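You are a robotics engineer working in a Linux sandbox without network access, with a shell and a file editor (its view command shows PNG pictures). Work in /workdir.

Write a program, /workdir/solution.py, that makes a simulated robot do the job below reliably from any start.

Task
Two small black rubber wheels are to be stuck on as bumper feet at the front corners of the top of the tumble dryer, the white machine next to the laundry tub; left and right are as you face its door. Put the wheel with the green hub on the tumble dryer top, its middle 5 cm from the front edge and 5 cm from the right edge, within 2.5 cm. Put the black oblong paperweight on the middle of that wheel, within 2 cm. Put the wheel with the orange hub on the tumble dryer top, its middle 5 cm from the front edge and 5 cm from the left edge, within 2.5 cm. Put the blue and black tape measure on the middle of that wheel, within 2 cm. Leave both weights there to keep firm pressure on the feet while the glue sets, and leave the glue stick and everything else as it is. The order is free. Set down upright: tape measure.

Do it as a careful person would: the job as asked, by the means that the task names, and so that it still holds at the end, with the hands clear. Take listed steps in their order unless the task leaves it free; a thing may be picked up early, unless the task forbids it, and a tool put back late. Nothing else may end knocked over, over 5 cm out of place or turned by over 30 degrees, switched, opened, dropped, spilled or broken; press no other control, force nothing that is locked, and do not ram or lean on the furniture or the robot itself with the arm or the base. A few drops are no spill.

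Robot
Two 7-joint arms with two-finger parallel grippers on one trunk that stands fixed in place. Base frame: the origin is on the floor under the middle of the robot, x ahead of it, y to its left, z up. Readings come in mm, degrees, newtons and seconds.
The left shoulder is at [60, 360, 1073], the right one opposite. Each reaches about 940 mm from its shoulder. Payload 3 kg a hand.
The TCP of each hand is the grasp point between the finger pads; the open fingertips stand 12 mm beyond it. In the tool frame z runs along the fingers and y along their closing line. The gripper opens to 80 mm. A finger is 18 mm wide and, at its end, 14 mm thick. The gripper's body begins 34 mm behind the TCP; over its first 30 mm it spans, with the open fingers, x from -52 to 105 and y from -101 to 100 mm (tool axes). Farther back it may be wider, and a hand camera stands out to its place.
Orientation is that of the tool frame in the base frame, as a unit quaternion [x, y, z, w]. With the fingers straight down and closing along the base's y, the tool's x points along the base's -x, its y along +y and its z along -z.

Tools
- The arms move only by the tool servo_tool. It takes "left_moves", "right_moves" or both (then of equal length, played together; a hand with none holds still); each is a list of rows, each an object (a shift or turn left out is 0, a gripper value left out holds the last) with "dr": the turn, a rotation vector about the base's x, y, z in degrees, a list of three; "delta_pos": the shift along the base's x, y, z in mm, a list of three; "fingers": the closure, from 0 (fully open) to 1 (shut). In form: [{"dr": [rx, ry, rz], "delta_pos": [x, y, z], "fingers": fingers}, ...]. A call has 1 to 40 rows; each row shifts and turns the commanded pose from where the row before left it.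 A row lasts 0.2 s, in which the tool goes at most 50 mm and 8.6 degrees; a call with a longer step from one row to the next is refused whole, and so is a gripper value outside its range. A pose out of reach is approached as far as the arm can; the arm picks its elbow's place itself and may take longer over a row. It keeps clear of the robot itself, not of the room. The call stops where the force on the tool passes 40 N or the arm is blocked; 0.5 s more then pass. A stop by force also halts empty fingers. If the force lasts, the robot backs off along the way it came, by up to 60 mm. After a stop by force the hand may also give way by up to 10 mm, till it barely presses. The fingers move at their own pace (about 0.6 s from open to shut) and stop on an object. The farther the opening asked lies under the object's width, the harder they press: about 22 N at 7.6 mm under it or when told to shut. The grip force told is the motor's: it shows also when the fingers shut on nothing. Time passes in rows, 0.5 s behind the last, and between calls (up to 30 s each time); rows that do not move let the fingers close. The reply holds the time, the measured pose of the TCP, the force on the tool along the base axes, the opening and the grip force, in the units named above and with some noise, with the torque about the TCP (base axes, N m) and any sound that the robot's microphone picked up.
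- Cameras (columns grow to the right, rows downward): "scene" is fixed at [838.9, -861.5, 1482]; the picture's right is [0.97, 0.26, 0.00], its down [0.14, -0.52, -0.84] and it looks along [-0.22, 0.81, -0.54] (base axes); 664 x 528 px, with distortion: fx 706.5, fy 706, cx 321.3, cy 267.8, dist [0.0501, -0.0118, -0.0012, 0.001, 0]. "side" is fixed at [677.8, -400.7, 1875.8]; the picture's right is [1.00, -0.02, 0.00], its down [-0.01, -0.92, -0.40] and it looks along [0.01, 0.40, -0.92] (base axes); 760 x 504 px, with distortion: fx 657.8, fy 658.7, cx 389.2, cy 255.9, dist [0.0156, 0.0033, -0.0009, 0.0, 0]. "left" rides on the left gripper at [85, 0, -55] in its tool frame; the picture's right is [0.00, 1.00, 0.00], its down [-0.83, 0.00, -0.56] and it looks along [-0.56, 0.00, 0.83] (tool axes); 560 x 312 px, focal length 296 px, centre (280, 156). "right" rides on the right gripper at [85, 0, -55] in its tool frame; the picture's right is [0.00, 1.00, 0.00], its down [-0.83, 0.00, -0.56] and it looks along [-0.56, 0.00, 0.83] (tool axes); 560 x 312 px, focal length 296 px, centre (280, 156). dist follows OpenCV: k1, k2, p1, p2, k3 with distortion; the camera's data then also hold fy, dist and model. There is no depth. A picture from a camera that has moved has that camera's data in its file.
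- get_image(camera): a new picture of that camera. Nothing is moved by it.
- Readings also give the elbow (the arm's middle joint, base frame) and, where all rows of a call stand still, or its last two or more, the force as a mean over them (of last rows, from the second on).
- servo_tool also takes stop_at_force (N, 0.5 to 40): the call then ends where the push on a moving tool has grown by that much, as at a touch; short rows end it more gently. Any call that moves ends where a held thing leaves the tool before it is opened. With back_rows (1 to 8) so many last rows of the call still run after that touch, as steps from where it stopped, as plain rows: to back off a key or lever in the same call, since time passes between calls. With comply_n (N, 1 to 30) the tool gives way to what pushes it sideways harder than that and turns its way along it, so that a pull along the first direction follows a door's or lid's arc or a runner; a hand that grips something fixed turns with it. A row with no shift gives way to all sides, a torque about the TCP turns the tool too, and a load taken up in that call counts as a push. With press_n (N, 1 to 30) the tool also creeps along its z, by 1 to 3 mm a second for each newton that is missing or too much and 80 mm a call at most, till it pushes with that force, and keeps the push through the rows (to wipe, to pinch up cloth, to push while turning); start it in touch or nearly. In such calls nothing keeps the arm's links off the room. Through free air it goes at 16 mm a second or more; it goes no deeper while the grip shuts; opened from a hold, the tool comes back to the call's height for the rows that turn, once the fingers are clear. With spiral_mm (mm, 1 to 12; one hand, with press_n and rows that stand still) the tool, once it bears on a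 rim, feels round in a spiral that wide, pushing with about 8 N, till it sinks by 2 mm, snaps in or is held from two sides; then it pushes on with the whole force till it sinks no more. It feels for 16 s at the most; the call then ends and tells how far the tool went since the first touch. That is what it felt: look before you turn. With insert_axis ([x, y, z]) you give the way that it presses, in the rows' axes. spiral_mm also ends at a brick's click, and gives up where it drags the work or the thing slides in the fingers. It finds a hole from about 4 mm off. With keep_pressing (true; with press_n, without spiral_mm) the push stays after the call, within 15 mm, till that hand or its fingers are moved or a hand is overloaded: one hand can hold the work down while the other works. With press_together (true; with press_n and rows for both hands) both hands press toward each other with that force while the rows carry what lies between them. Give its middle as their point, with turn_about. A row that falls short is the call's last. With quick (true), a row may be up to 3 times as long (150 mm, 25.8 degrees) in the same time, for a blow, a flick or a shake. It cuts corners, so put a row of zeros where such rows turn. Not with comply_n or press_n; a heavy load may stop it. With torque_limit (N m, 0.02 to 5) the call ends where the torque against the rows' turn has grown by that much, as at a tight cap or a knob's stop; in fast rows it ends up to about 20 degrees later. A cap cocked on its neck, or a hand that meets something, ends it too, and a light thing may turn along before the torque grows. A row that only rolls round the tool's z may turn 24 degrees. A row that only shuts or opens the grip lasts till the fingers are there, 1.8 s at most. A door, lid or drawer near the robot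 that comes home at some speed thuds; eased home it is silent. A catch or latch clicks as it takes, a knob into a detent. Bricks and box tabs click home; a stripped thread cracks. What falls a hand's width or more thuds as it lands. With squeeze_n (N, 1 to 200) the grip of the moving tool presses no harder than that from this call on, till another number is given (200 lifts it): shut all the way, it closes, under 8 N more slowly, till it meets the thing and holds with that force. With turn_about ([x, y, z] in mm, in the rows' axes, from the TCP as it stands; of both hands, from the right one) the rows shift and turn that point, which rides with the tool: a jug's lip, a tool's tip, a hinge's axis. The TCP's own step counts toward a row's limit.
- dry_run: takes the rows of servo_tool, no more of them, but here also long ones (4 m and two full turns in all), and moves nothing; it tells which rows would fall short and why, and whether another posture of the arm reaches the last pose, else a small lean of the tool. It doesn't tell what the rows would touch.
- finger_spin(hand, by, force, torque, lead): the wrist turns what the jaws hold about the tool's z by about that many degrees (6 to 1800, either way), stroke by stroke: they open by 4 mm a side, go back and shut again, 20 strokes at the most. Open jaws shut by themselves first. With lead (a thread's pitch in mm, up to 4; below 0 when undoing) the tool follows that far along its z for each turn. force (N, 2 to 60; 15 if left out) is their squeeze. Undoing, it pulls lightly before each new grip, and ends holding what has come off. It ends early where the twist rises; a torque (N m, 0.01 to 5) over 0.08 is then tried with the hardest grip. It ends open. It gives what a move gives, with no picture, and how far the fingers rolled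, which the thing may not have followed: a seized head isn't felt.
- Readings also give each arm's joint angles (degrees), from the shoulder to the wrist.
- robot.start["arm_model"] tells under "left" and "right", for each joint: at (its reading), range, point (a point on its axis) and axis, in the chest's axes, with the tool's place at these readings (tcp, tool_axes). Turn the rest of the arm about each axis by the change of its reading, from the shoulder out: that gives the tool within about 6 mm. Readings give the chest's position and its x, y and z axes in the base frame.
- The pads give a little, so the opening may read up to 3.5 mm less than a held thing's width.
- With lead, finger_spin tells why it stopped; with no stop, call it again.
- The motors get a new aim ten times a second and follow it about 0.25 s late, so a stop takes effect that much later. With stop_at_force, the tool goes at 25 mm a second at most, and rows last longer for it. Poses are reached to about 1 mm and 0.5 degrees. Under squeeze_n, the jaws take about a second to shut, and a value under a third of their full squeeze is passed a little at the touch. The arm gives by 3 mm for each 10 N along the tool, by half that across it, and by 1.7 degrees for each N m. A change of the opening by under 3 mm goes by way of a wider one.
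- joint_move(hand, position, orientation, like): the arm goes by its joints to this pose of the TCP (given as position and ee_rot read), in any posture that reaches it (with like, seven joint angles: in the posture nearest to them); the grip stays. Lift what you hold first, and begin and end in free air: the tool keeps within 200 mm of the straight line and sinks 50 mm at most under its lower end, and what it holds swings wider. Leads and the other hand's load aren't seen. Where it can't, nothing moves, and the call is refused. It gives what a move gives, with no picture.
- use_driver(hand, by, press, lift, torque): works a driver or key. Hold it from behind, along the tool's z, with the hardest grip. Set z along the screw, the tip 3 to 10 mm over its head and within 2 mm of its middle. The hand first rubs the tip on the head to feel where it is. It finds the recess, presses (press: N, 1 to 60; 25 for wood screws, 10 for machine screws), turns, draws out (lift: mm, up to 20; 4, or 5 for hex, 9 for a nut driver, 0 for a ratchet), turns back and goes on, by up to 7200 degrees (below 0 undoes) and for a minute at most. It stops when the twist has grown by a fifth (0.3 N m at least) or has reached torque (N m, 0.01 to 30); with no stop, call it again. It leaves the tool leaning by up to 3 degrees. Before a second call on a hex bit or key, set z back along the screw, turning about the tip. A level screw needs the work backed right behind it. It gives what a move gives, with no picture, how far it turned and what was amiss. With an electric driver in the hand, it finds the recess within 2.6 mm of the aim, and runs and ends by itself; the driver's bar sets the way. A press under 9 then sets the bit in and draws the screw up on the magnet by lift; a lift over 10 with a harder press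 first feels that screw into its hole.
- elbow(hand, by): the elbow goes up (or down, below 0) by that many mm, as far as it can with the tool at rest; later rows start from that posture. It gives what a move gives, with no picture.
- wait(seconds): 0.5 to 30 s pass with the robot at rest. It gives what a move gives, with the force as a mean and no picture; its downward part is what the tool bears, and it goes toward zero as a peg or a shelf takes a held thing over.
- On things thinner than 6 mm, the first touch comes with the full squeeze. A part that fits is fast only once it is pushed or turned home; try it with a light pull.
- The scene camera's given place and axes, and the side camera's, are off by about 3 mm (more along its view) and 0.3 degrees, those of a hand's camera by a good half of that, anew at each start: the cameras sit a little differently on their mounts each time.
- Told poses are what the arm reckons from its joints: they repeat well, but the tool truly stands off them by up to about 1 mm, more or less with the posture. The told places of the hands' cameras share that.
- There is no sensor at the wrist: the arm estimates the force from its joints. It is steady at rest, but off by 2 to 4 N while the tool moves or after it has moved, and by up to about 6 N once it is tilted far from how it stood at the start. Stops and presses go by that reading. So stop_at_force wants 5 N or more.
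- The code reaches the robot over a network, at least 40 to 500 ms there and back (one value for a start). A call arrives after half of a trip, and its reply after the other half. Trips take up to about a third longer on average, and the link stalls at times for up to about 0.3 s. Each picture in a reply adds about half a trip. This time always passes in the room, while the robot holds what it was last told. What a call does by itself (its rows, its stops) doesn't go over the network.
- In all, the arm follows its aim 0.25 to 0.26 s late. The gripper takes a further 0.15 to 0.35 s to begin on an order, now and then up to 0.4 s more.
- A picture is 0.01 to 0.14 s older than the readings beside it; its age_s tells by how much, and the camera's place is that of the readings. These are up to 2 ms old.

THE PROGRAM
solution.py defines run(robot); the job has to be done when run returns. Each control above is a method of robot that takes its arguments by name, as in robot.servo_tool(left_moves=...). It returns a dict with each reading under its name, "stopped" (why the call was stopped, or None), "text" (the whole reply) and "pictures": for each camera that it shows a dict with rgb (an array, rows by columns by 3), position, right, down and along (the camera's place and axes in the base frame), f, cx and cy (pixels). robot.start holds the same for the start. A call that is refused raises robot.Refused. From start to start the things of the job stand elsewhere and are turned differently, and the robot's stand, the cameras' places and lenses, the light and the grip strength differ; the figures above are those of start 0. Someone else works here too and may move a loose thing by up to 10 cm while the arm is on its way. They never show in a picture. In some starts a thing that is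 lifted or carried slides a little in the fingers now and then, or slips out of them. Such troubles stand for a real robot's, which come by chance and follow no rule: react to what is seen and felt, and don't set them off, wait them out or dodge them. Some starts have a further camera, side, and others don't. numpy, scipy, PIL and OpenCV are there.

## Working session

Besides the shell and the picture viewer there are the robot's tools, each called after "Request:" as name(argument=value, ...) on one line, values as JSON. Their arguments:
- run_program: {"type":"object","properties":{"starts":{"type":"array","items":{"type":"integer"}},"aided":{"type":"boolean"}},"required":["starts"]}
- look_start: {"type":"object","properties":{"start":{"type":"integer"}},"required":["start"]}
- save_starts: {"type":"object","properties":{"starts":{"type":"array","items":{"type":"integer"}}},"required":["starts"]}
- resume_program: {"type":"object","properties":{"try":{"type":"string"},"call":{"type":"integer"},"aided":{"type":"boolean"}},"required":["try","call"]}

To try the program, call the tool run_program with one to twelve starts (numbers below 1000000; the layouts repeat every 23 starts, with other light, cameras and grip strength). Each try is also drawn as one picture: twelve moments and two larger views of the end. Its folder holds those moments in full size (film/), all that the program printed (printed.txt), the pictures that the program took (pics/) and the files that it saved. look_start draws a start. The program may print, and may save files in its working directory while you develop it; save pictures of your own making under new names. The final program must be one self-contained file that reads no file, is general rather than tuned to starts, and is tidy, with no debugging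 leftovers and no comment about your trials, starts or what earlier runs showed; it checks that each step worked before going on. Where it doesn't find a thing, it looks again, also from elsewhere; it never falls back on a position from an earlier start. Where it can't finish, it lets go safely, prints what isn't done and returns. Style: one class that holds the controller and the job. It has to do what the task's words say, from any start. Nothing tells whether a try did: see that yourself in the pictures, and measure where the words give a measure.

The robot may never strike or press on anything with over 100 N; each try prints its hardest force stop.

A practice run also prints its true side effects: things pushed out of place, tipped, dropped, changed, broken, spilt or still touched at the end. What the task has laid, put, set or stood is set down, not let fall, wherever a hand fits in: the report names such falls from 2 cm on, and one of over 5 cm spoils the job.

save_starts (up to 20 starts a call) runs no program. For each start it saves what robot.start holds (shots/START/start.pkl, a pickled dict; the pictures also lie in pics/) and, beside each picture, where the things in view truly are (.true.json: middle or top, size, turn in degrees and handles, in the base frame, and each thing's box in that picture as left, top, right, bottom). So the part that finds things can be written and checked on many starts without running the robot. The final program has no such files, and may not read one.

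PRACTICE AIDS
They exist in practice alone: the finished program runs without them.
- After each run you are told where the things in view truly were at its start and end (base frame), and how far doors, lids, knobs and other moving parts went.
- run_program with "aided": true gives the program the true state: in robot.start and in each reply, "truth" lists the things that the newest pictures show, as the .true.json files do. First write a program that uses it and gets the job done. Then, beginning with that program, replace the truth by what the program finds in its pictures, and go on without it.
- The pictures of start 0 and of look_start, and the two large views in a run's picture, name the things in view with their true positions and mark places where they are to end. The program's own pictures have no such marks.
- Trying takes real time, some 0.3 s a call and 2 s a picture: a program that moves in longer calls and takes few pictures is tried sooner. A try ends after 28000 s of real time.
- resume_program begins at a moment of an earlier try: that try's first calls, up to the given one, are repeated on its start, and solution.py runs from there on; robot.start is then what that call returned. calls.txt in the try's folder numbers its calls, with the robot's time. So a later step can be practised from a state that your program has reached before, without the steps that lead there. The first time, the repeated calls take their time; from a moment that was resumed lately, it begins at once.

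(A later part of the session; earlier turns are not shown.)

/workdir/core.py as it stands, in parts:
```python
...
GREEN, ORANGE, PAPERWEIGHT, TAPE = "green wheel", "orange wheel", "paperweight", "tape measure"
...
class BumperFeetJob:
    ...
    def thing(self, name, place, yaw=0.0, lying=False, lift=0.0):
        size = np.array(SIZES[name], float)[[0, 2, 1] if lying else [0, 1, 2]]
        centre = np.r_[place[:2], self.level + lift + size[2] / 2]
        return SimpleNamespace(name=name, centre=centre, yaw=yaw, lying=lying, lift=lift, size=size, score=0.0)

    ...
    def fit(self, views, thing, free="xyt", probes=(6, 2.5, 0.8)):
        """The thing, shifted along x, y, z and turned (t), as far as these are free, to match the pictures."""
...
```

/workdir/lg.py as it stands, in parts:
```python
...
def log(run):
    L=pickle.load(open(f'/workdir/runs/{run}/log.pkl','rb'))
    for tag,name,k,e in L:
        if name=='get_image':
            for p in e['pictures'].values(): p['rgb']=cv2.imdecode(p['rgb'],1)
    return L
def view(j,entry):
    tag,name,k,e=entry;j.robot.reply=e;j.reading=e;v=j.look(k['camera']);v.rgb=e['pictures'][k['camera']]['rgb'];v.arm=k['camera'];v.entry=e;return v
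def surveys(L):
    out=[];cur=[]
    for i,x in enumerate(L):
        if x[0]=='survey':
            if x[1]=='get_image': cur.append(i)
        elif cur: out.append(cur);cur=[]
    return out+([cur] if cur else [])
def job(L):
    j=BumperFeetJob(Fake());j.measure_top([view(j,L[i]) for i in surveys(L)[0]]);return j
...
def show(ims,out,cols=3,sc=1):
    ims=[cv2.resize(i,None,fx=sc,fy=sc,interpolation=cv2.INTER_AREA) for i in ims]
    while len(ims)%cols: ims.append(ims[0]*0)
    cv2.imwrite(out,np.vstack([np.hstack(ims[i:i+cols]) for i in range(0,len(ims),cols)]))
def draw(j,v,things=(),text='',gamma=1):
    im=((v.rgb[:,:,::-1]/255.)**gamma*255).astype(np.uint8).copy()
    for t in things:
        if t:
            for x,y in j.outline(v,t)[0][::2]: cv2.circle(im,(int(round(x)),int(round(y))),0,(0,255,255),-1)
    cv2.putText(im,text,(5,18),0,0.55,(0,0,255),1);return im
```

Request:
run_program(starts=[4,22,9,13,14,18,7,21], aided=true)

```text
start 4: the program ran to its end; ended at 149 s after 90 calls; force stops 0; side effects: none; picture: runs/009_start4/film.png
truly, at the start (base frame, mm): toy wheel middle [734.0, -70.0, 856.0], turned 5.0 degrees; tumble dryer top top [853.0, 10.0, 850.0], turned -90.0 degrees; paperweight middle [917.0, -11.0, 864.0], turned -180.0 degrees; toy wheel middle [729.0, 108.0, 856.0], turned 18.0 degrees; tape measure middle [845.0, 239.0, 883.0], turned 180.0 degrees; tumble dryer power button middle [562.0, -140.0, 760.0], slid to -0.0 (shut 0.0, open 2.0); tumble dryer start button middle [562.0, -245.0, 760.0], slid to -0.0 (shut 0.0, open 2.0); tumble dryer program dial middle [554.0, 15.0, 776.0], turned to -0.0 degrees (shut 0.0, open 315.0); tumble dryer water tank middle [636.0, 199.0, 768.0], slid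 to 0.0 (shut 0.0, open 200.0); washing machine soap drawer middle [665.0, -444.0, 770.0], slid to 0.0 (shut 0.0, open 200.0); second left pocket finds cabinet drawer middle [1035.0, -184.0, 1028.0], slid to 0.0 (shut 0.0, open 125.0); top left pocket finds cabinet drawer middle [1035.0, -184.0, 1101.0], slid to 0.0 (shut 0.0, open 125.0)
truly, at the end (base frame, mm): toy wheel middle [618.0, -238.0, 856.0], turned -5.0 degrees; tumble dryer top top [853.0, 10.0, 850.0], turned -90.0 degrees; paperweight middle [917.0, -11.0, 864.0], turned -180.0 degrees; toy wheel middle [619.0, 261.0, 856.0], turned 28.0 degrees; tape measure middle [619.0, 264.0, 895.0], turned 180.0 degrees; top second pocket finds cabinet drawer middle [1035.0, -281.0, 1101.0], slid to 0.0 (shut 0.0, open 125.0); top left pocket finds cabinet drawer middle [1035.0, -184.0, 1101.0], slid to 0.0 (shut 0.0, open 125.0); second second pocket finds cabinet drawer middle [1035.0, -281.0, 1028.0], slid to 0.0 (shut 0.0, open 125.0); washing machine soap drawer middle [665.0, -444.0, 770.0], slid to 0.0 (shut 0.0, open 200.0)
truly, parts that move: tumble dryer power button slides from 0 (shut) to 2 (open) mm: -0 at the start, -0 to -0 on the way, -0 at the end; tumble dryer start button slides from 0 (shut) to 2 (open) mm: -0 at the start, -0 to -0 on the way, -0 at the end; tumble dryer program dial turns from 0 (shut) to 315 (open) degrees: -0 at the start, -0 to -0 on the way, -0 at the end; tumble dryer water tank slides from 0 (shut) to 200 (open) mm: 0 at the start, 0 to 0 on the way, 0 at the end; washing machine soap drawer slides from 0 (shut) to 200 (open) mm: 0 at the start, 0 to 0 on the way, 0 at the end; second left pocket finds cabinet drawer slides from 0 (shut) to 125 (open) mm: 0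 at the start, 0 to 0 on the way, 0 at the end; top left pocket finds cabinet drawer slides from 0 (shut) to 125 (open) mm: 0 at the start, 0 to 0 on the way, 0 at the end; top second pocket finds cabinet drawer slides from 0 (shut) to 125 (open) mm: 0 at the start, 0 to 0 on the way, 0 at the end
Not in place: paperweight

start 22: the program ran to its end; ended at 238 s after 143 calls; force stops 0; side effects: none; picture: runs/009_start22/film.png
truly, at the start (base frame, mm): toy wheel middle [909.0, -118.0, 856.0], turned 18.0 degrees; tumble dryer top top [903.0, -40.0, 850.0], turned -90.0 degrees; paperweight middle [916.0, -236.0, 864.0], turned -180.0 degrees; toy wheel middle [894.0, -3.0, 856.0], turned -74.0 degrees; tape measure middle [816.0, 84.0, 883.0], turned 180.0 degrees; tumble dryer start button middle [612.0, -295.0, 760.0], slid to -0.0 (shut 0.0, open 2.0); tumble dryer power button middle [612.0, -190.0, 760.0], slid to -0.0 (shut 0.0, open 2.0); tumble dryer water tank middle [686.0, 149.0, 768.0], slid to 0.0 (shut 0.0, open 200.0); washing machine soap drawer middle [715.0, -494.0, 770.0], slid to 0.0 (shut 0.0, open 200.0); tumble dryer program dial middle [604.0, -35.0, 776.0], turned to -0.0 degrees (shut 0.0, open 315.0)
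truly, at the end (base frame, mm): toy wheel middle [667.0, -287.0, 856.0], turned -22.0 degrees; tumble dryer top top [903.0, -40.0, 850.0], turned -90.0 degrees; paperweight middle [670.0, -285.0, 876.0], turned 130.0 degrees; toy wheel middle [667.0, 210.0, 856.0], turned -94.0 degrees; tape measure middle [668.0, 212.0, 895.0], turned -180.0 degrees
truly, parts that move: tumble dryer start button slides from 0 (shut) to 2 (open) mm: -0 at the start, -0 to -0 on the way, -0 at the end; tumble dryer power button slides from 0 (shut) to 2 (open) mm: -0 at the start, -0 to -0 on the way, -0 at the end; tumble dryer water tank slides from 0 (shut) to 200 (open) mm: 0 at the start, 0 to 0 on the way, 0 at the end; washing machine soap drawer slides from 0 (shut) to 200 (open) mm: 0 at the start, 0 to 0 on the way, 0 at the end; tumble dryer program dial turns from 0 (shut) to 315 (open) degrees: -0 at the start, -0 to -0 on the way, -0 at the end; top left pocket finds cabinet drawer slides from 0 (shut) to 125 (open) mm: 0 at the start, 0 to 0 on the way, 0 at the end; second left pocket finds cabinet drawer slides from 0 (shut) to 125 (open) mm: 0 at the start, 0 to 0 on the way, 0 at the end; top second pocket finds cabinet drawer slides from 0 (shut) to 125 (open) mm: 0 at the start, 0 to 0 on the way, 0 at the end
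Both feet are in place and weighted.

start 9: the program ran to its end; ended at 245 s after 143 calls; force stops 0; side effects: none; picture: runs/009_start9/film.png
truly, at the start (base frame, mm): toy wheel middle [723.0, -120.0, 856.0], turned -15.0 degrees; tumble dryer top top [853.0, -40.0, 850.0], turned -90.0 degrees; paperweight middle [903.0, -294.0, 864.0], turned -180.0 degrees; toy wheel middle [707.0, 25.0, 856.0], turned -54.0 degrees; tape measure middle [831.0, 219.0, 883.0], turned 180.0 degrees; tumble dryer start button middle [562.0, -295.0, 760.0], slid to -0.0 (shut 0.0, open 2.0); tumble dryer water tank middle [636.0, 149.0, 768.0], slid to 0.0 (shut 0.0, open 200.0); tumble dryer power button middle [562.0, -190.0, 760.0], slid to -0.0 (shut 0.0, open 2.0); washing machine soap drawer middle [665.0, -494.0, 770.0], slid to 0.0 (shut 0.0, open 200.0); tumble dryer program dial middle [554.0, -35.0, 776.0], turned to -0.0 degrees (shut 0.0, open 315.0); glue stick middle [967.0, -40.0, 898.0], turned 90.0 degrees
truly, at the end (base frame, mm): toy wheel middle [618.0, -285.0, 856.0], turned -24.0 degrees; tumble dryer top top [853.0, -40.0, 850.0], turned -90.0 degrees; paperweight middle [617.0, -286.0, 876.0], turned 180.0 degrees; toy wheel middle [618.0, 211.0, 856.0], turned -44.0 degrees; tape measure middle [618.0, 210.0, 895.0], turned 180.0 degrees; top second pocket finds cabinet drawer middle [1035.0, -331.0, 1101.0], slid to 0.0 (shut 0.0, open 125.0); top left pocket finds cabinet drawer middle [1035.0, -234.0, 1101.0], slid to 0.0 (shut 0.0, open 125.0); top third pocket finds cabinet drawer middle [1035.0, -428.0, 1101.0], slid to 0.0 (shut 0.0, open 125.0); second second pocket finds cabinet drawer middle [1035.0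, -331.0, 1028.0], slid to 0.0 (shut 0.0, open 125.0)
truly, parts that move: tumble dryer start button slides from 0 (shut) to 2 (open) mm: -0 at the start, -0 to -0 on the way, -0 at the end; tumble dryer water tank slides from 0 (shut) to 200 (open) mm: 0 at the start, 0 to 0 on the way, 0 at the end; tumble dryer power button slides from 0 (shut) to 2 (open) mm: -0 at the start, -0 to -0 on the way, -0 at the end; washing machine soap drawer slides from 0 (shut) to 200 (open) mm: 0 at the start, 0 to 0 on the way, 0 at the end; tumble dryer program dial turns from 0 (shut) to 315 (open) degrees: -0 at the start, -0 to -0 on the way, -0 at the end; top second pocket finds cabinet drawer slides from 0 (shut) to 125 (open) mm: 0 at the start, 0 to 0 on the way, 0 at the end; top left pocket finds cabinet drawer slides from 0 (shut) to 125 (open) mm: 0 at the start, 0 to 0 on the way, 0 at the end; top third pocket finds cabinet drawer slides from 0 (shut) to 125 (open) mm: 0 at the start, 0 to 0 on the way, 0 at the end
Both feet are in place and weighted.

start 13: the program ran to its end; ended at 257 s after 141 calls; force stops 0; side effects: none; picture: runs/009_start13/film.png
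truly, at the start (base frame, mm): toy wheel middle [634.0, -108.0, 856.0], turned -130.0 degrees; tumble dryer top top [853.0, -40.0, 850.0], turned -90.0 degrees; paperweight middle [876.0, -230.0, 864.0], turned -180.0 degrees; toy wheel middle [638.0, 36.0, 856.0], turned -61.0 degrees; tape measure middle [752.0, 15.0, 883.0], turned 180.0 degrees; tumble dryer water tank middle [636.0, 149.0, 768.0], slid to 0.0 (shut 0.0, open 200.0); tumble dryer program dial middle [554.0, -35.0, 776.0], turned to -0.0 degrees (shut 0.0, open 315.0); tumble dryer start button middle [562.0, -295.0, 760.0], slid to -0.0 (shut 0.0, open 2.0); tumble dryer power button middle [562.0, -190.0, 760.0], slid to -0.0 (shut 0.0, open 2.0)
truly, at the end (base frame, mm): toy wheel middle [617.0, -284.0, 856.0], turned -141.0 degrees; tumble dryer top top [853.0, -40.0, 850.0], turned -90.0 degrees; paperweight middle [617.0, -281.0, 876.0], turned 120.0 degrees; toy wheel middle [617.0, 210.0, 856.0], turned -61.0 degrees; tape measure middle [619.0, 212.0, 895.0], turned 180.0 degrees; top second pocket finds cabinet drawer middle [1035.0, -331.0, 1101.0], slid to 0.0 (shut 0.0, open 125.0); top left pocket finds cabinet drawer middle [1035.0, -234.0, 1101.0], slid to 0.0 (shut 0.0, open 125.0); top third pocket finds cabinet drawer middle [1035.0, -428.0, 1101.0], slid to 0.0 (shut 0.0, open 125.0); second second pocket finds cabinet drawer middle [1035.0, -331.0, 1028.0], slid to 0.0 (shut 0.0, open 125.0)
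truly, parts that move: tumble dryer water tank slides from 0 (shut) to 200 (open) mm: 0 at the start, 0 to 0 on the way, 0 at the end; tumble dryer program dial turns from 0 (shut) to 315 (open) degrees: -0 at the start, -0 to -0 on the way, -0 at the end; tumble dryer start button slides from 0 (shut) to 2 (open) mm: -0 at the start, -0 to -0 on the way, -0 at the end; tumble dryer power button slides from 0 (shut) to 2 (open) mm: -0 at the start, -0 to -0 on the way, -0 at the end; top second pocket finds cabinet drawer slides from 0 (shut) to 125 (open) mm: 0 at the start, 0 to 0 on the way, 0 at the end; top left pocket finds cabinet drawer slides from 0 (shut) to 125 (open) mm: 0 at the start, 0 to 0 on the way, 0 at the end; top third pocket finds cabinet drawer slides from 0 (shut) to 125 (open) mm: 0 at the start, 0 to 0 on the way, 0 at the end; second second pocket finds cabinet drawer slides from 0 (shut) to 125 (open) mm: 0 at the start, 0 to 0 on the way, 0 at the end
The fingers did not close on the green wheel.
Both feet are in place and weighted.

start 14: the program ran to its end; ended at 222 s after 119 calls; force stops 0; side effects: none; picture: runs/009_start14/film.png
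truly, at the start (base frame, mm): toy wheel middle [734.0, -30.0, 856.0], turned 35.0 degrees; tumble dryer top top [853.0, 10.0, 850.0], turned -90.0 degrees; paperweight middle [748.0, -92.0, 864.0], turned -180.0 degrees; toy wheel middle [738.0, 69.0, 856.0], turned -63.0 degrees; tape measure middle [875.0, 56.0, 883.0], turned 180.0 degrees; tumble dryer power button middle [562.0, -140.0, 760.0], slid to -0.0 (shut 0.0, open 2.0); top left pocket finds cabinet drawer middle [1035.0, -184.0, 1101.0], slid to 0.0 (shut 0.0, open 125.0); second left pocket finds cabinet drawer middle [1035.0, -184.0, 1028.0], slid to 0.0 (shut 0.0, open 125.0); top second pocket finds cabinet drawer middle [1035.0, -281.0, 1101.0], slid to 0.0 (shut 0.0, open 125.0); second second pocket finds cabinet drawer middle [1035.0, -281.0, 1028.0], slid to 0.0 (shut 0.0, open 125.0); tumble dryer program dial middle [554.0, 15.0, 776.0], turned to -0.0 degrees (shut 0.0, open 315.0); tumble dryer water tank middle [636.0, 199.0, 768.0], slid to 0.0 (shut 0.0, open 200.0); third left pocket finds cabinet drawer middle [1035.0, -184.0, 955.0], slid to 0.0 (shut 0.0, open 125.0); washing machine soap drawer middle [665.0, -444.0, 770.0], slid to 0.0 (shut 0.0, open 200.0); third second pocket finds cabinet drawer middle [1035.0, -281.0, 955.0], slid to 0.0 (shut 0.0, open 125.0); top third pocket finds cabinet drawer middle [1035.0, -378.0, 1101.0], slid to 0.0 (shut 0.0, open 125.0)
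truly, at the end (base frame, mm): toy wheel middle [618.0, -236.0, 856.0], turned 105.0 degrees; tumble dryer top top [853.0, 10.0, 850.0], turned -90.0 degrees; paperweight middle [618.0, -236.0, 876.0], turned 180.0 degrees; toy wheel middle [601.0, 286.0, 856.0], turned -59.0 degrees; tape measure middle [619.0, 254.0, 883.0], turned -131.0 degrees; top third pocket finds cabinet drawer middle [1035.0, -378.0, 1101.0], slid to 0.0 (shut 0.0, open 125.0); top second pocket finds cabinet drawer middle [1035.0, -281.0, 1101.0], slid to 0.0 (shut 0.0, open 125.0); top right pocket finds cabinet drawer middle [1035.0, -475.0, 1101.0], slid to 0.0 (shut 0.0, open 125.0); top left pocket finds cabinet drawer middle [1035.0, -184.0, 1101.0], slid to 0.0 (shut 0.0, open 125.0); second third pocket finds cabinet drawer middle [1035.0, -378.0, 1028.0], slid to 0.0 (shut 0.0, open 125.0); second second pocket finds cabinet drawer middle [1035.0, -281.0, 1028.0], slid to 0.0 (shut 0.0, open 125.0); washing machine soap drawer middle [665.0, -444.0, 770.0], slid to 0.0 (shut 0.0, open 200.0)
truly, parts that move: tumble dryer power button slides from 0 (shut) to 2 (open) mm: -0 at the start, -0 to -0 on the way, -0 at the end; top left pocket finds cabinet drawer slides from 0 (shut) to 125 (open) mm: 0 at the start, 0 to 0 on the way, 0 at the end; second left pocket finds cabinet drawer slides from 0 (shut) to 125 (open) mm: 0 at the start, 0 to 0 on the way, 0 at the end; top second pocket finds cabinet drawer slides from 0 (shut) to 125 (open) mm: 0 at the start, 0 to 0 on the way, 0 at the end; second second pocket finds cabinet drawer slides from 0 (shut) to 125 (open) mm: 0 at the start, 0 to 0 on the way, 0 at the end; tumble dryer program dial turns from 0 (shut) to 315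 (open) degrees: -0 at the start, -0 to -0 on the way, -0 at the end; tumble dryer water tank slides from 0 (shut) to 200 (open) mm: 0 at the start, 0 to 0 on the way, 0 at the end; third left pocket finds cabinet drawer slides from 0 (shut) to 125 (open) mm: 0 at the start, 0 to 0 on the way, 0 at the end
Not in place: orange wheel, tape measure

start 18: the program ran to its end; ended at 248 s after 145 calls; force stops 0; side effects: none; picture: runs/009_start18/film.png
truly, at the start (base frame, mm): toy wheel middle [861.0, -160.0, 856.0], turned 40.0 degrees; tumble dryer top top [903.0, -90.0, 850.0], turned -90.0 degrees; paperweight middle [889.0, -369.0, 864.0], turned -180.0 degrees; toy wheel middle [854.0, -32.0, 856.0], turned 156.0 degrees; tape measure middle [762.0, -58.0, 883.0], turned 180.0 degrees; tumble dryer power button middle [612.0, -240.0, 760.0], slid to -0.0 (shut 0.0, open 2.0); tumble dryer start button middle [612.0, -345.0, 760.0], slid to -0.0 (shut 0.0, open 2.0); tumble dryer water tank middle [686.0, 98.0, 768.0], slid to 0.0 (shut 0.0, open 200.0); tumble dryer program dial middle [604.0, -85.0, 776.0], turned to -0.0 degrees (shut 0.0, open 315.0); washing machine soap drawer middle [715.0, -544.0, 770.0], slid to 0.0 (shut 0.0, open 200.0)
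truly, at the end (base frame, mm): toy wheel middle [668.0, -341.0, 856.0], turned 30.0 degrees; tumble dryer top top [903.0, -90.0, 850.0], turned -90.0 degrees; paperweight middle [670.0, -340.0, 876.0], turned 170.0 degrees; toy wheel middle [650.0, 154.0, 856.0], turned 166.0 degrees; tape measure middle [649.0, 153.0, 895.0], turned -150.0 degrees
truly, parts that move: tumble dryer power button slides from 0 (shut) to 2 (open) mm: -0 at the start, -0 to -0 on the way, -0 at the end; tumble dryer start button slides from 0 (shut) to 2 (open) mm: -0 at the start, -0 to -0 on the way, -0 at the end; tumble dryer water tank slides from 0 (shut) to 200 (open) mm: 0 at the start, 0 to 0 on the way, 0 at the end; tumble dryer program dial turns from 0 (shut) to 315 (open) degrees: -0 at the start, -0 to -0 on the way, -0 at the end; washing machine soap drawer slides from 0 (shut) to 200 (open) mm: 0 at the start, 0 to 0 on the way, 0 at the end; top left pocket finds cabinet drawer slides from 0 (shut) to 125 (open) mm: 0 at the start, 0 to 0 on the way, 0 at the end; second left pocket finds cabinet drawer slides from 0 (shut) to 125 (open) mm: 0 at the start, 0 to 0 on the way, 0 at the end; third left pocket finds cabinet drawer slides from 0 (shut) to 125 (open) mm: 0 at the start, 0 to 0 on the way, 0 at the end
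Both feet are in place and weighted.

start 7: the program ran to its end; ended at 260 s after 166 calls; force stops 0; side effects: none; picture: runs/009_start7/film.png
truly, at the start (base frame, mm): toy wheel middle [702.0, -130.0, 856.0], turned -8.0 degrees; tumble dryer top top [953.0, -90.0, 850.0], turned -90.0 degrees; paperweight middle [738.0, -278.0, 864.0], turned -180.0 degrees; toy wheel middle [692.0, -3.0, 856.0], turned 115.0 degrees; tape measure middle [862.0, 137.0, 883.0], turned 180.0 degrees; tumble dryer water tank middle [736.0, 98.0, 768.0], slid to 0.0 (shut 0.0, open 200.0); tumble dryer start button middle [662.0, -345.0, 760.0], slid to -0.0 (shut 0.0, open 2.0); tumble dryer power button middle [662.0, -240.0, 760.0], slid to -0.0 (shut 0.0, open 2.0)
truly, at the end (base frame, mm): toy wheel middle [715.0, -342.0, 856.0], turned -28.0 degrees; tumble dryer top top [953.0, -90.0, 850.0], turned -90.0 degrees; paperweight middle [716.0, -347.0, 876.0], turned 170.0 degrees; toy wheel middle [718.0, 161.0, 856.0], turned 140.0 degrees; tape measure middle [718.0, 164.0, 895.0], turned 170.0 degrees; tumble dryer start button middle [662.0, -345.0, 760.0], slid to -0.0 (shut 0.0, open 2.0)
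truly, parts that move: tumble dryer water tank slides from 0 (shut) to 200 (open) mm: 0 at the start, 0 to 0 on the way, 0 at the end; tumble dryer start button slides from 0 (shut) to 2 (open) mm: -0 at the start, -0 to -0 on the way, -0 at the end; tumble dryer power button slides from 0 (shut) to 2 (open) mm: -0 at the start, -0 to -0 on the way, -0 at the end; tumble dryer program dial turns from 0 (shut) to 315 (open) degrees: -0 at the start, -0 to -0 on the way, -0 at the end; top left pocket finds cabinet drawer slides from 0 (shut) to 125 (open) mm: 0 at the start, 0 to 0 on the way, 0 at the end; tumble dryer door turns from 0 (shut) to 130 (open) degrees: 0 at the start, 0 to 0 on the way, 0 at the end; washing machine soap drawer slides from 0 (shut) to 200 (open) mm: 0 at the start, 0 to 0 on the way, 0 at the end; third left pocket finds cabinet drawer slides from 0 (shut) to 125 (open) mm: 0 at the start, 0 to 0 on the way, 0 at the end
The paperweight slipped out of the fingers.
Both feet are in place and weighted.

start 21: the program ran to its end; ended at 297 s after 161 calls; force stops 0; side effects: none; picture: runs/009_start21/film.png
truly, at the start (base frame, mm): toy wheel middle [725.0, -85.0, 856.0], turned -25.0 degrees; tumble dryer top top [903.0, -40.0, 850.0], turned -90.0 degrees; paperweight middle [884.0, -84.0, 864.0], turned -180.0 degrees; toy wheel middle [717.0, 34.0, 856.0], turned -93.0 degrees; tape measure middle [655.0, 141.0, 883.0], turned 180.0 degrees; tumble dryer power button middle [612.0, -190.0, 760.0], slid to -0.0 (shut 0.0, open 2.0); tumble dryer water tank middle [686.0, 149.0, 768.0], slid to 0.0 (shut 0.0, open 200.0); tumble dryer start button middle [612.0, -295.0, 760.0], slid to -0.0 (shut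 0.0, open 2.0); tumble dryer program dial middle [604.0, -35.0, 776.0], turned to -0.0 degrees (shut 0.0, open 315.0)
truly, at the end (base frame, mm): toy wheel middle [670.0, -286.0, 856.0], turned -44.0 degrees; tumble dryer top top [903.0, -40.0, 850.0], turned -90.0 degrees; paperweight middle [671.0, -285.0, 876.0], turned 130.0 degrees; toy wheel middle [666.0, 208.0, 856.0], turned -53.0 degrees; tape measure middle [667.0, 207.0, 895.0], turned -180.0 degrees
truly, parts that move: tumble dryer power button slides from 0 (shut) to 2 (open) mm: -0 at the start, -0 to -0 on the way, -0 at the end; tumble dryer water tank slides from 0 (shut) to 200 (open) mm: 0 at the start, 0 to 0 on the way, 0 at the end; tumble dryer start button slides from 0 (shut) to 2 (open) mm: -0 at the start, -0 to -0 on the way, -0 at the end; tumble dryer program dial turns from 0 (shut) to 315 (open) degrees: -0 at the start, -0 to -0 on the way, -0 at the end; second left pocket finds cabinet drawer slides from 0 (shut) to 125 (open) mm: 0 at the start, 0 to 0 on the way, 0 at the end; second second pocket finds cabinet drawer slides from 0 (shut) to 125 (open) mm: 0 at the start, 0 to 0 on the way, 0 at the end; third left pocket finds cabinet drawer slides from 0 (shut) to 125 (open) mm: 0 at the start, 0 to 0 on the way, 0 at the end; bottom left pocket finds cabinet drawer slides from 0 (shut) to 125 (open) mm: 0 at the start, 0 to 0 on the way, 0 at the end
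The green wheel is not where it was.
Both feet are in place and weighted.
```

```bash
cd /workdir; for s in 14 18 7; do echo == $s; cut -c1-200 runs/009_start$s/dev.txt | sed 's/array//g' | grep -v recheck; done; echo; tail -2 runs/009_start4/dev.txt; grep -h "touched\|held at\|failed" runs/009_start{9,13,21,22}/dev.txt | cut -c1-40 | tr '\n' ' '
```

```text
== 14
[10 15s] survey level 853.9 gr[735 -31] y0  s0.61 or[738  68] y0  s0.63 pa[748 -92] y179  s0.57 ta[874  55] y179  s0.50
[10 15s] MOVE orange wheel left cost 3.6 [738  68 868  30   0] -> [[619, 256, 0]]
[19 40s]   gripped 34.6 [740.   67.  864.2  30.    0.1] q [  27   48   -5   77    5   55 -129]
[22 50s]   touched h 0.0 [618.5 256.  864.5  -0.1   0.2] [0.4, -1.7, 0.7] 34.4 q [  14   21   -4  124    3   35 -172]
[36 68s] survey level 850.5 gr[735 -30] y0  s0.60 or[617 254] y0  s0.57 pa[749 -91] y179  s0.51 ta[875  55] y179  s0.50
[36 68s] MOVE green wheel right cost 7.6 [735 -30 864 -70   0] -> [[649, 6, -51], [619, -236, 0]]
[45 92s]   gripped 34.4 [733.7 -28.8 864.6 -70.    0.2] q [ 20  51   9  73  -8  57 -80]
[49 106s]   touched h -0.1 [ 617.7 -236.2  864.4    0.2    0.1] [1.2, -0.7, -1.1] 34.4 q [  -8   23   21  123  -14   36 -158]
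[63 123s] survey level 850.5 gr[ 619 -237] y0  s0.58 or[617 254] y0  s0.58 pa[749 -91] y179  s0.53 ta[875  55] y179  s0.50
[63 123s] MOVE paperweight right cost 2.2 [749 -91 866   0   0] -> [[619, -157, 0], [619, -237, 0]]
[71 143s]   gripped 34.7 [748.3 -91.2 867.2   0.3   0.5] q [  17   47    6   78   -6   55 -156]
[76 155s]   touched h 11.9 [ 618.7 -235.5  879.1   -0.2    0.2] [0.1, -0.9, 0.7] 34.7 q [   7   20    6  123   -3   37 -165]
[77 155s]   held at 2.0
[91 172s] survey level 850.5 gr[ 618 -235] y0  s0.74 or[617 254] y0  s0.59 pa[ 619 -235] y0 ^ s0.49 ta[875  55] y179  s0.50
[91 172s] MOVE tape measure left cost 10.6 [875  55 897  -1  40] -> [[617, 174, 50], [617, 254, 50]]
[99 191s]   gripped 31.9 [874.8  54.  896.6   0.7  39.9] q [  28   60  -11   64  -20   20 -137]
[104 202s]   touched h 29.9 [618.2 253.  926.4  49.5  39.9] [-1.2, -0.1, -1.9] 31.7 q [ 75  24 -60 132 -40  27 -76]
[105 202s]   held at 0.0
[119 221s] survey level 850.5 gr[ 618 -235] y0  s0.74 or[600 282] y0  s0.35 pa[ 619 -235] y0 ^ s0.49 ta[622 250] y93 L^ s0.28
[119 221s] PRINT Not in place: orange wheel, tape measure
== 18
[10 14s] survey level 852.5 gr[ 860 -160] y0  s0.65 or[853 -32] y0  s0.62 pa[ 889 -367] y0  s0.58 ta[762 -59] y0  s0.51
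[10 14s] MOVE green wheel right cost 5.2 [ 860 -160  868    0   15] -> [[853, -193, -1], [668, -339, -10]]
[19 34s]   gripped 34.7 [ 862.  -159.2  866.4   -0.    15.2] q [  16   60   -3   60   -2   46 -164]
[23 46s]   touched h 0.0 [ 669.7 -339.9  866.5  -10.1   15.2] [0.1, -0.2, 1.1] 34.7 q [   9   24   -6  125   -3   16 -164]
[37 62s] survey level 850.6 gr[ 669 -339] y0  s0.69 or[854 -32] y0  s0.64 pa[ 889 -368] y0  s0.55 ta[762 -59] y0  s0.52
[37 62s] MOVE paperweight right cost 6.3 [ 889 -368  869    0   20] -> [[666, -259, -10], [669, -339, -10]]
[45 81s]   gripped 34.9 [ 888.9 -367.8  869.     0.1   19.8] q [   5   57   -9   66   12   37 -186]
[50 93s]   touched h 11.7 [ 669.5 -339.   880.5  -10.1   20. ] [0.2, 0.5, 0.5] 34.9 q [  22   23  -19  128    8   11 -172]
[51 93s]   held at 2.0
[65 108s] survey level 850.6 gr[ 669 -340] y0  s0.73 or[854 -32] y0  s0.63 pa[ 670 -339] y169 ^ s0.60 ta[762 -59] y179  s0.52
[65 108s] MOVE tape measure right cost 11.4 [762 -59 894   0   5] -> [[689, -95, 10]]
[73 131s]   gripped 31.8 [762.3 -57.6 894.5  -0.3   5.2] q [  24   48   -1   74   -2   54 -155]
[76 140s]   touched h 0.3 [689.  -93.9 894.7   9.8   5.2] [-0.3, 0.4, -2.7] 31.8 q [  22   33    1  100   -2   42 -165]
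[90 154s] survey level 850.6 gr[ 669 -340] y0  s0.73 or[854 -32] y0  s0.64 pa[ 671 -339] y169 ^ s0.61 ta[690 -95] y9  s0.50
[90 154s] MOVE orange wheel right cost 6.6 [854 -32 867  20  25] -> [[765, 18, 24], [650, 154, 30]]
[99 175s]   gripped 34.9 [854.5 -31.2 867.1  19.7  25.3] q [  23   63    0   57   -2   34 -176]
[103 187s]   touched h -0.3 [649.7 155.5 866.9  29.9  25.2] [0.1, 1.2, 0.4] 34.9 q [  43   47   -2   88  -10   21 -160]
[117 202s] survey level 850.5 gr[ 669 -340] y0  s0.73 or[649 153] y0  s0.61 pa[ 670 -339] y169 ^ s0.61 ta[690 -95] y10  s0.50
[117 202s] MOVE tape measure right cost 2.9 [690 -95 894  10   5] -> [[652, 73, 30], [649, 153, 30]]
[125 220s]   gripped 32.0 [691.  -93.9 894.5  10.7   4.7] q [  24   33   -1  100    0   43 -168]
[130 231s]   touched h 12.1 [650.2 154.3 906.5  29.9   4.9] [-0.6, -0.3, -2.7] 31.8 q [  38   51    6   66   -7   58 -166]
[131 231s]   held at -2.0
[145 248s] survey level 850.5 gr[ 669 -340] y0  s0.73 or[650 154] y0  s0.70 pa[ 670 -339] y169 ^ s0.61 ta[649 152] y29 ^ s0.46
[145 248s] PRINT Both feet are in place and weighted.
== 7
[10 13s] survey level 848.5 gr[ 702 -131] y0  s0.63 or[692  -3] y0  s0.62 pa[ 739 -281] y0  s0.54 ta[863 137] y178  s0.52
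[10 13s] MOVE orange wheel left cost 2.5 [692  -3 862 -20   0] -> [[714, 161, 20]]
[19 32s]   gripped 34.8 [689.2  -0.9 864.1 -20.    0.2] q [  22   46   10   82   -9   53 -165]
[22 41s]   touched h -0.2 [714.7 160.2 863.8  19.6   0.1] [0.7, 0.0, 2.9] 34.8 q [  15   38    2   95   -2   47 -142]
[36 55s] survey level 850.0 gr[ 702 -132] y0  s0.60 or[717 162] y0  s0.60 pa[ 739 -280] y0  s0.53 ta[863 136] y176  s0.47
[36 55s] MOVE tape measure left cost 4.1 [863 136 894  -4  20] -> [[717, 82, -10], [717, 162, -10]]
[44 72s]   gripped 31.8 [860.3 137.4 893.    0.3  20. ] q [  16   56    1   65   -9   41 -158]
[49 83s]   touched h 12.6 [716.1 163.6 905.3 -10.   20.2] [-1.2, 1.3, -0.5] 31.8 q [  12   28    5  112  -12   20 -164]
[50 83s]   held at 0.0
[64 96s] survey level 850.0 gr[ 702 -132] y0  s0.61 or[716 164] y0  s0.70 pa[ 739 -281] y0  s0.53 ta[717 165] y170 ^ s0.45
[64 96s] MOVE paperweight right cost 6.0 [ 739 -281  867    1    5] -> [[824, -203, 0]]
[72 121s]   gripped 34.8 [ 737.2 -279.5  866.6    0.3    4.7] q [  17   36  -11  100   10   40 -179]
[75 130s]   touched h 0.2 [ 824.4 -202.2  866.5    0.4    4.9] [1.0, 0.3, -1.7] 34.8 q [  18   54  -10   67    8   54 -172]
[89 144s] survey level 850.0 gr[ 703 -132] y0  s0.60 or[716 164] y0  s0.70 pa[ 826 -204] y179  s0.47 ta[717 165] y170 ^ s0.45
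[89 144s] MOVE green wheel right cost 1.5 [ 703 -132  864   10    0] -> [[714, -343, -10]]
[98 162s]   gripped 34.8 [ 704.1 -132.2  864.9   10.1   -0. ] q [  24   38   -5   95    4   47 -173]
[101 172s]   touched h -0.1 [ 715.8 -343.3  864.6  -10.1   -0.2] [-0.8, 0.6, -1.4] 34.8 q [  12   34  -12  102   10   45 -174]
[115 186s] survey level 850.7 gr[ 715 -346] y0  s0.68 or[716 164] y0  s0.70 pa[ 826 -204] y179  s0.47 ta[717 165] y170 ^ s0.43
[115 186s] MOVE paperweight right cost 2.1 [ 826 -204  867    0    5] -> [[715, -266, -10], [715, -346, -10]]
[123 202s]   gripped 34.8 [ 827.2 -205.4  867.7   -0.1    5.4] q [  17   54   -8   67    7   54 -171]
[125 204s]   move failed carry paperweight stopped in row 3 (right hand): the held thing left the tool; the commanded pose is now the measured one {'right': ([95.5, 50.1, -0.5,  8.3,  0.2])} [[17
[125 204s] PRINT The paperweight slipped out of the fingers.
[138 217s] survey level 850.7 gr[ 716 -346] y0  s0.68 or[716 164] y0  s0.70 pa[ 830 -211] y174  s0.46 ta[717 165] y170 ^ s0.42
[138 217s] MOVE paperweight right cost 2.3 [ 830 -211  867   -6    5] -> [[716, -266, -10], [716, -346, -10]]
[146 235s]   gripped 34.8 [ 829.6 -211.7  867.3   -5.8    5.1] q [  17   55   -8   65    6   55 -166]
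[151 245s]   touched h 12.3 [ 716.  -346.7  879.4   -9.9    4.9] [2.6, -0.5, -1.2] 34.8 q [  11   31  -10  107    7   38 -173]
[152 245s]   held at 2.0
[166 259s] survey level 850.7 gr[ 715 -346] y0  s0.73 or[716 164] y0  s0.70 pa[ 717 -350] y170 ^ s0.53 ta[717 165] y170 ^ s0.44
[166 259s] PRINT Both feet are in place and weighted.

[90 148s] survey level 850.3 gr[ 621 -237] y0  s0.55 or[619 265] y0  s0.71 pa[919  -9] y0  s0.60 ta[620 267] y1 ^ s0.45
[90 148s] PRINT Not in place: paperweight
[22 44s]   touched h -0.2 [ 619.9 -285.  [48 91s]   touched h 0.1 [618.8 211.1 86 [75 137s]   touched h 11.8 [618.4 210.8  [76 137s]   held at -1.0 [101 182s]   touched h -0.4 [ 792.2 -240 [128 228s]   touched h 12.3 [ 616.9 -285 [129 228s]   held at 2.0 [45 86s]   touched h 0.0 [ 619.  -284.4  [71 136s]   touched h 0.3 [619.1 211.4 8 [98 186s]   touched h 12.8 [617.1 212.3  [99 186s]   held at 2.0 [126 236s]   touched h 11.8 [ 614.4 -276 [127 236s]   held at 7.0 [40 76s]   touched h 0.0 [ 669.6 -287.   [67 124s]   touched h 12.6 [ 671.4 -285. [68 124s]   held at 0.0 [93 182s]   touched h -0.1 [778.1 179.2  [119 232s]   touched h 0.2 [668.7 208.1  [146 279s]   touched h 12.3 [669.  206.4 [147 279s]   held at 0.0 [22 44s]   touched h -0.3 [ 666.4 -286.5 [49 90s]   touched h 12.0 [ 669.4 -284.6 [50 90s]   held at 1.0 [75 132s]   touched h 0.8 [856.7 179.6 8 [101 177s]   touched h 0.1 [666.2 210.3  [128 224s]   touched h 12.1 [667.4 211.6 [129 224s]   held at 4.0 
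```

```bash
cd /workdir && cat > d7.py <<'EOF'
from lg import *
L=log('009_start14');j=job(L);j.level=850.3
for i in range(98,112):
    tag,name,k,e=L[i];p=np.array(e['left_position'])
    print(i,tag,name,k,e['time'],p,e['left_gripper_width'],e['left_contact_force'],e['stopped'],[(t['name'][:4],t['centre'],t['yaw'],t['tilt']) for t in e.get('truth',[]) if t['name'] in(TAPE,'toy wheel') and t['centre'][1]>0] if name=='get_image' else '')
ims=[draw(j,view(j,L[i]),[],str(i)) for i in range(95,106) if L[i][1]=='get_image']
idx=surveys(L)[-1];V=[view(j,L[i]) for i in idx]
t=j.fit(V,j.thing(TAPE,np.array([619,254.]),49),'xyzt');print(t)
ims+=[draw(j,v,[t]) for v in V if v.arm=='left']
show(ims,'v/a.png',3,1)
EOF
python3 d7.py; ls runs/009_start14/film
```

```text
98 pick tape measure servo_tool {} 190.7 [874.8  54.  896.6] 31.9 [-0.9, -1.3, -0.2] None 
99 carry tape measure servo_tool {} 192.1 [874.5  54.5 935.2] 31.7 [0.0, -0.3, -4.1] None 
100 carry tape measure servo_tool {} 196.7 [618.6 173.3 937.9] 31.7 [0.2, -1.3, -3.2] None 
101 carry tape measure get_image {'camera': 'left'} 196.7 [618.6 173.3 937.9] 31.7 [0.2, -1.3, -3.2] None [('toy ', [617.0, 256.0, 856.0], -93.0, 0), ('tape', [620.0, 175.0, 895.0], -130.0, 1)]
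102 carry tape measure servo_tool {} 199.3 [618.1 253.6 937.1] 31.7 [0.3, 0.3, -3.5] None 
103 carry tape measure servo_tool {'stop_at_force': 7} 201.9 [618.2 253.  926.4] 31.7 [-1.2, -0.1, -1.9] stopped in row 9 (left hand): the force on the tool changed by as much as was asked; the commanded pose now lies on the row's line, as far along as the tool got 
104 down tape measure get_image {'camera': 'left'} 201.9 [618.2 253.  926.4] 31.7 [-1.2, -0.1, -1.9] None [('toy ', [601.0, 286.0, 856.0], -59.0, 0), ('tape', [619.0, 254.0, 884.0], -131.0, 1)]
105 down tape measure servo_tool {} 203.9 [618.3 253.  926.3] 61.7 [-0.9, -0.1, 0.3] None 
106 withdraw servo_tool {} 205.9 [ 572.8  198.7 1010.9] 61.7 [0.9, 0.8, -1.8] None 
107 withdraw servo_tool {} 207.6 [ 601.2  264.6 1105.8] 61.7 [0.8, 0.6, -0.7] None 
108 withdraw joint_move {'hand': 'left', 'position': [630.0, 330.0, 1200.0], 'orientation': [0.958819734868193, -1.7390924140019553e-17, 0.28401534470392265, 5.871077596328232e-17], 'like': [20.9, -15.5, -16.6, 127.6, -11.4, 34.6, -169.2]} 210.4 [ 630.3  329.9 1199.9] 61.7 [-2.3, -1.7, -0.8] None 
109 withdraw servo_tool {} 212.3 [ 630.2  329.7 1199.9] 79.7 [-2.2, -2.0, -0.9] None 
110 survey servo_tool {} 215.0 [ 730.   140.4 1199.9] 79.7 [0.3, -0.3, -1.1] None 
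111 survey get_image {'camera': 'left'} 215.0 [ 730.   140.4 1199.9] 79.7 [0.3, -0.3, -1.1] None [('toy ', [601.0, 286.0, 856.0], -59.0, 0), ('tape', [619.0, 254.0, 883.0], -131.0, 1)]
namespace(name='tape measure', centre=array([619. , 250.5, 880. ]), yaw=np.float64(49.57385751939406), lying=False, lift=0.0, size=array([72., 32., 67.]), score=np.float64(0.4003554835464015))
00_0s.png
01_22s.png
02_37s.png
03_56s.png
04_74s.png
05_89s.png
06_106s.png
07_120s.png
08_145s.png
09_172s.png
10_197s.png
11_222s.png
```

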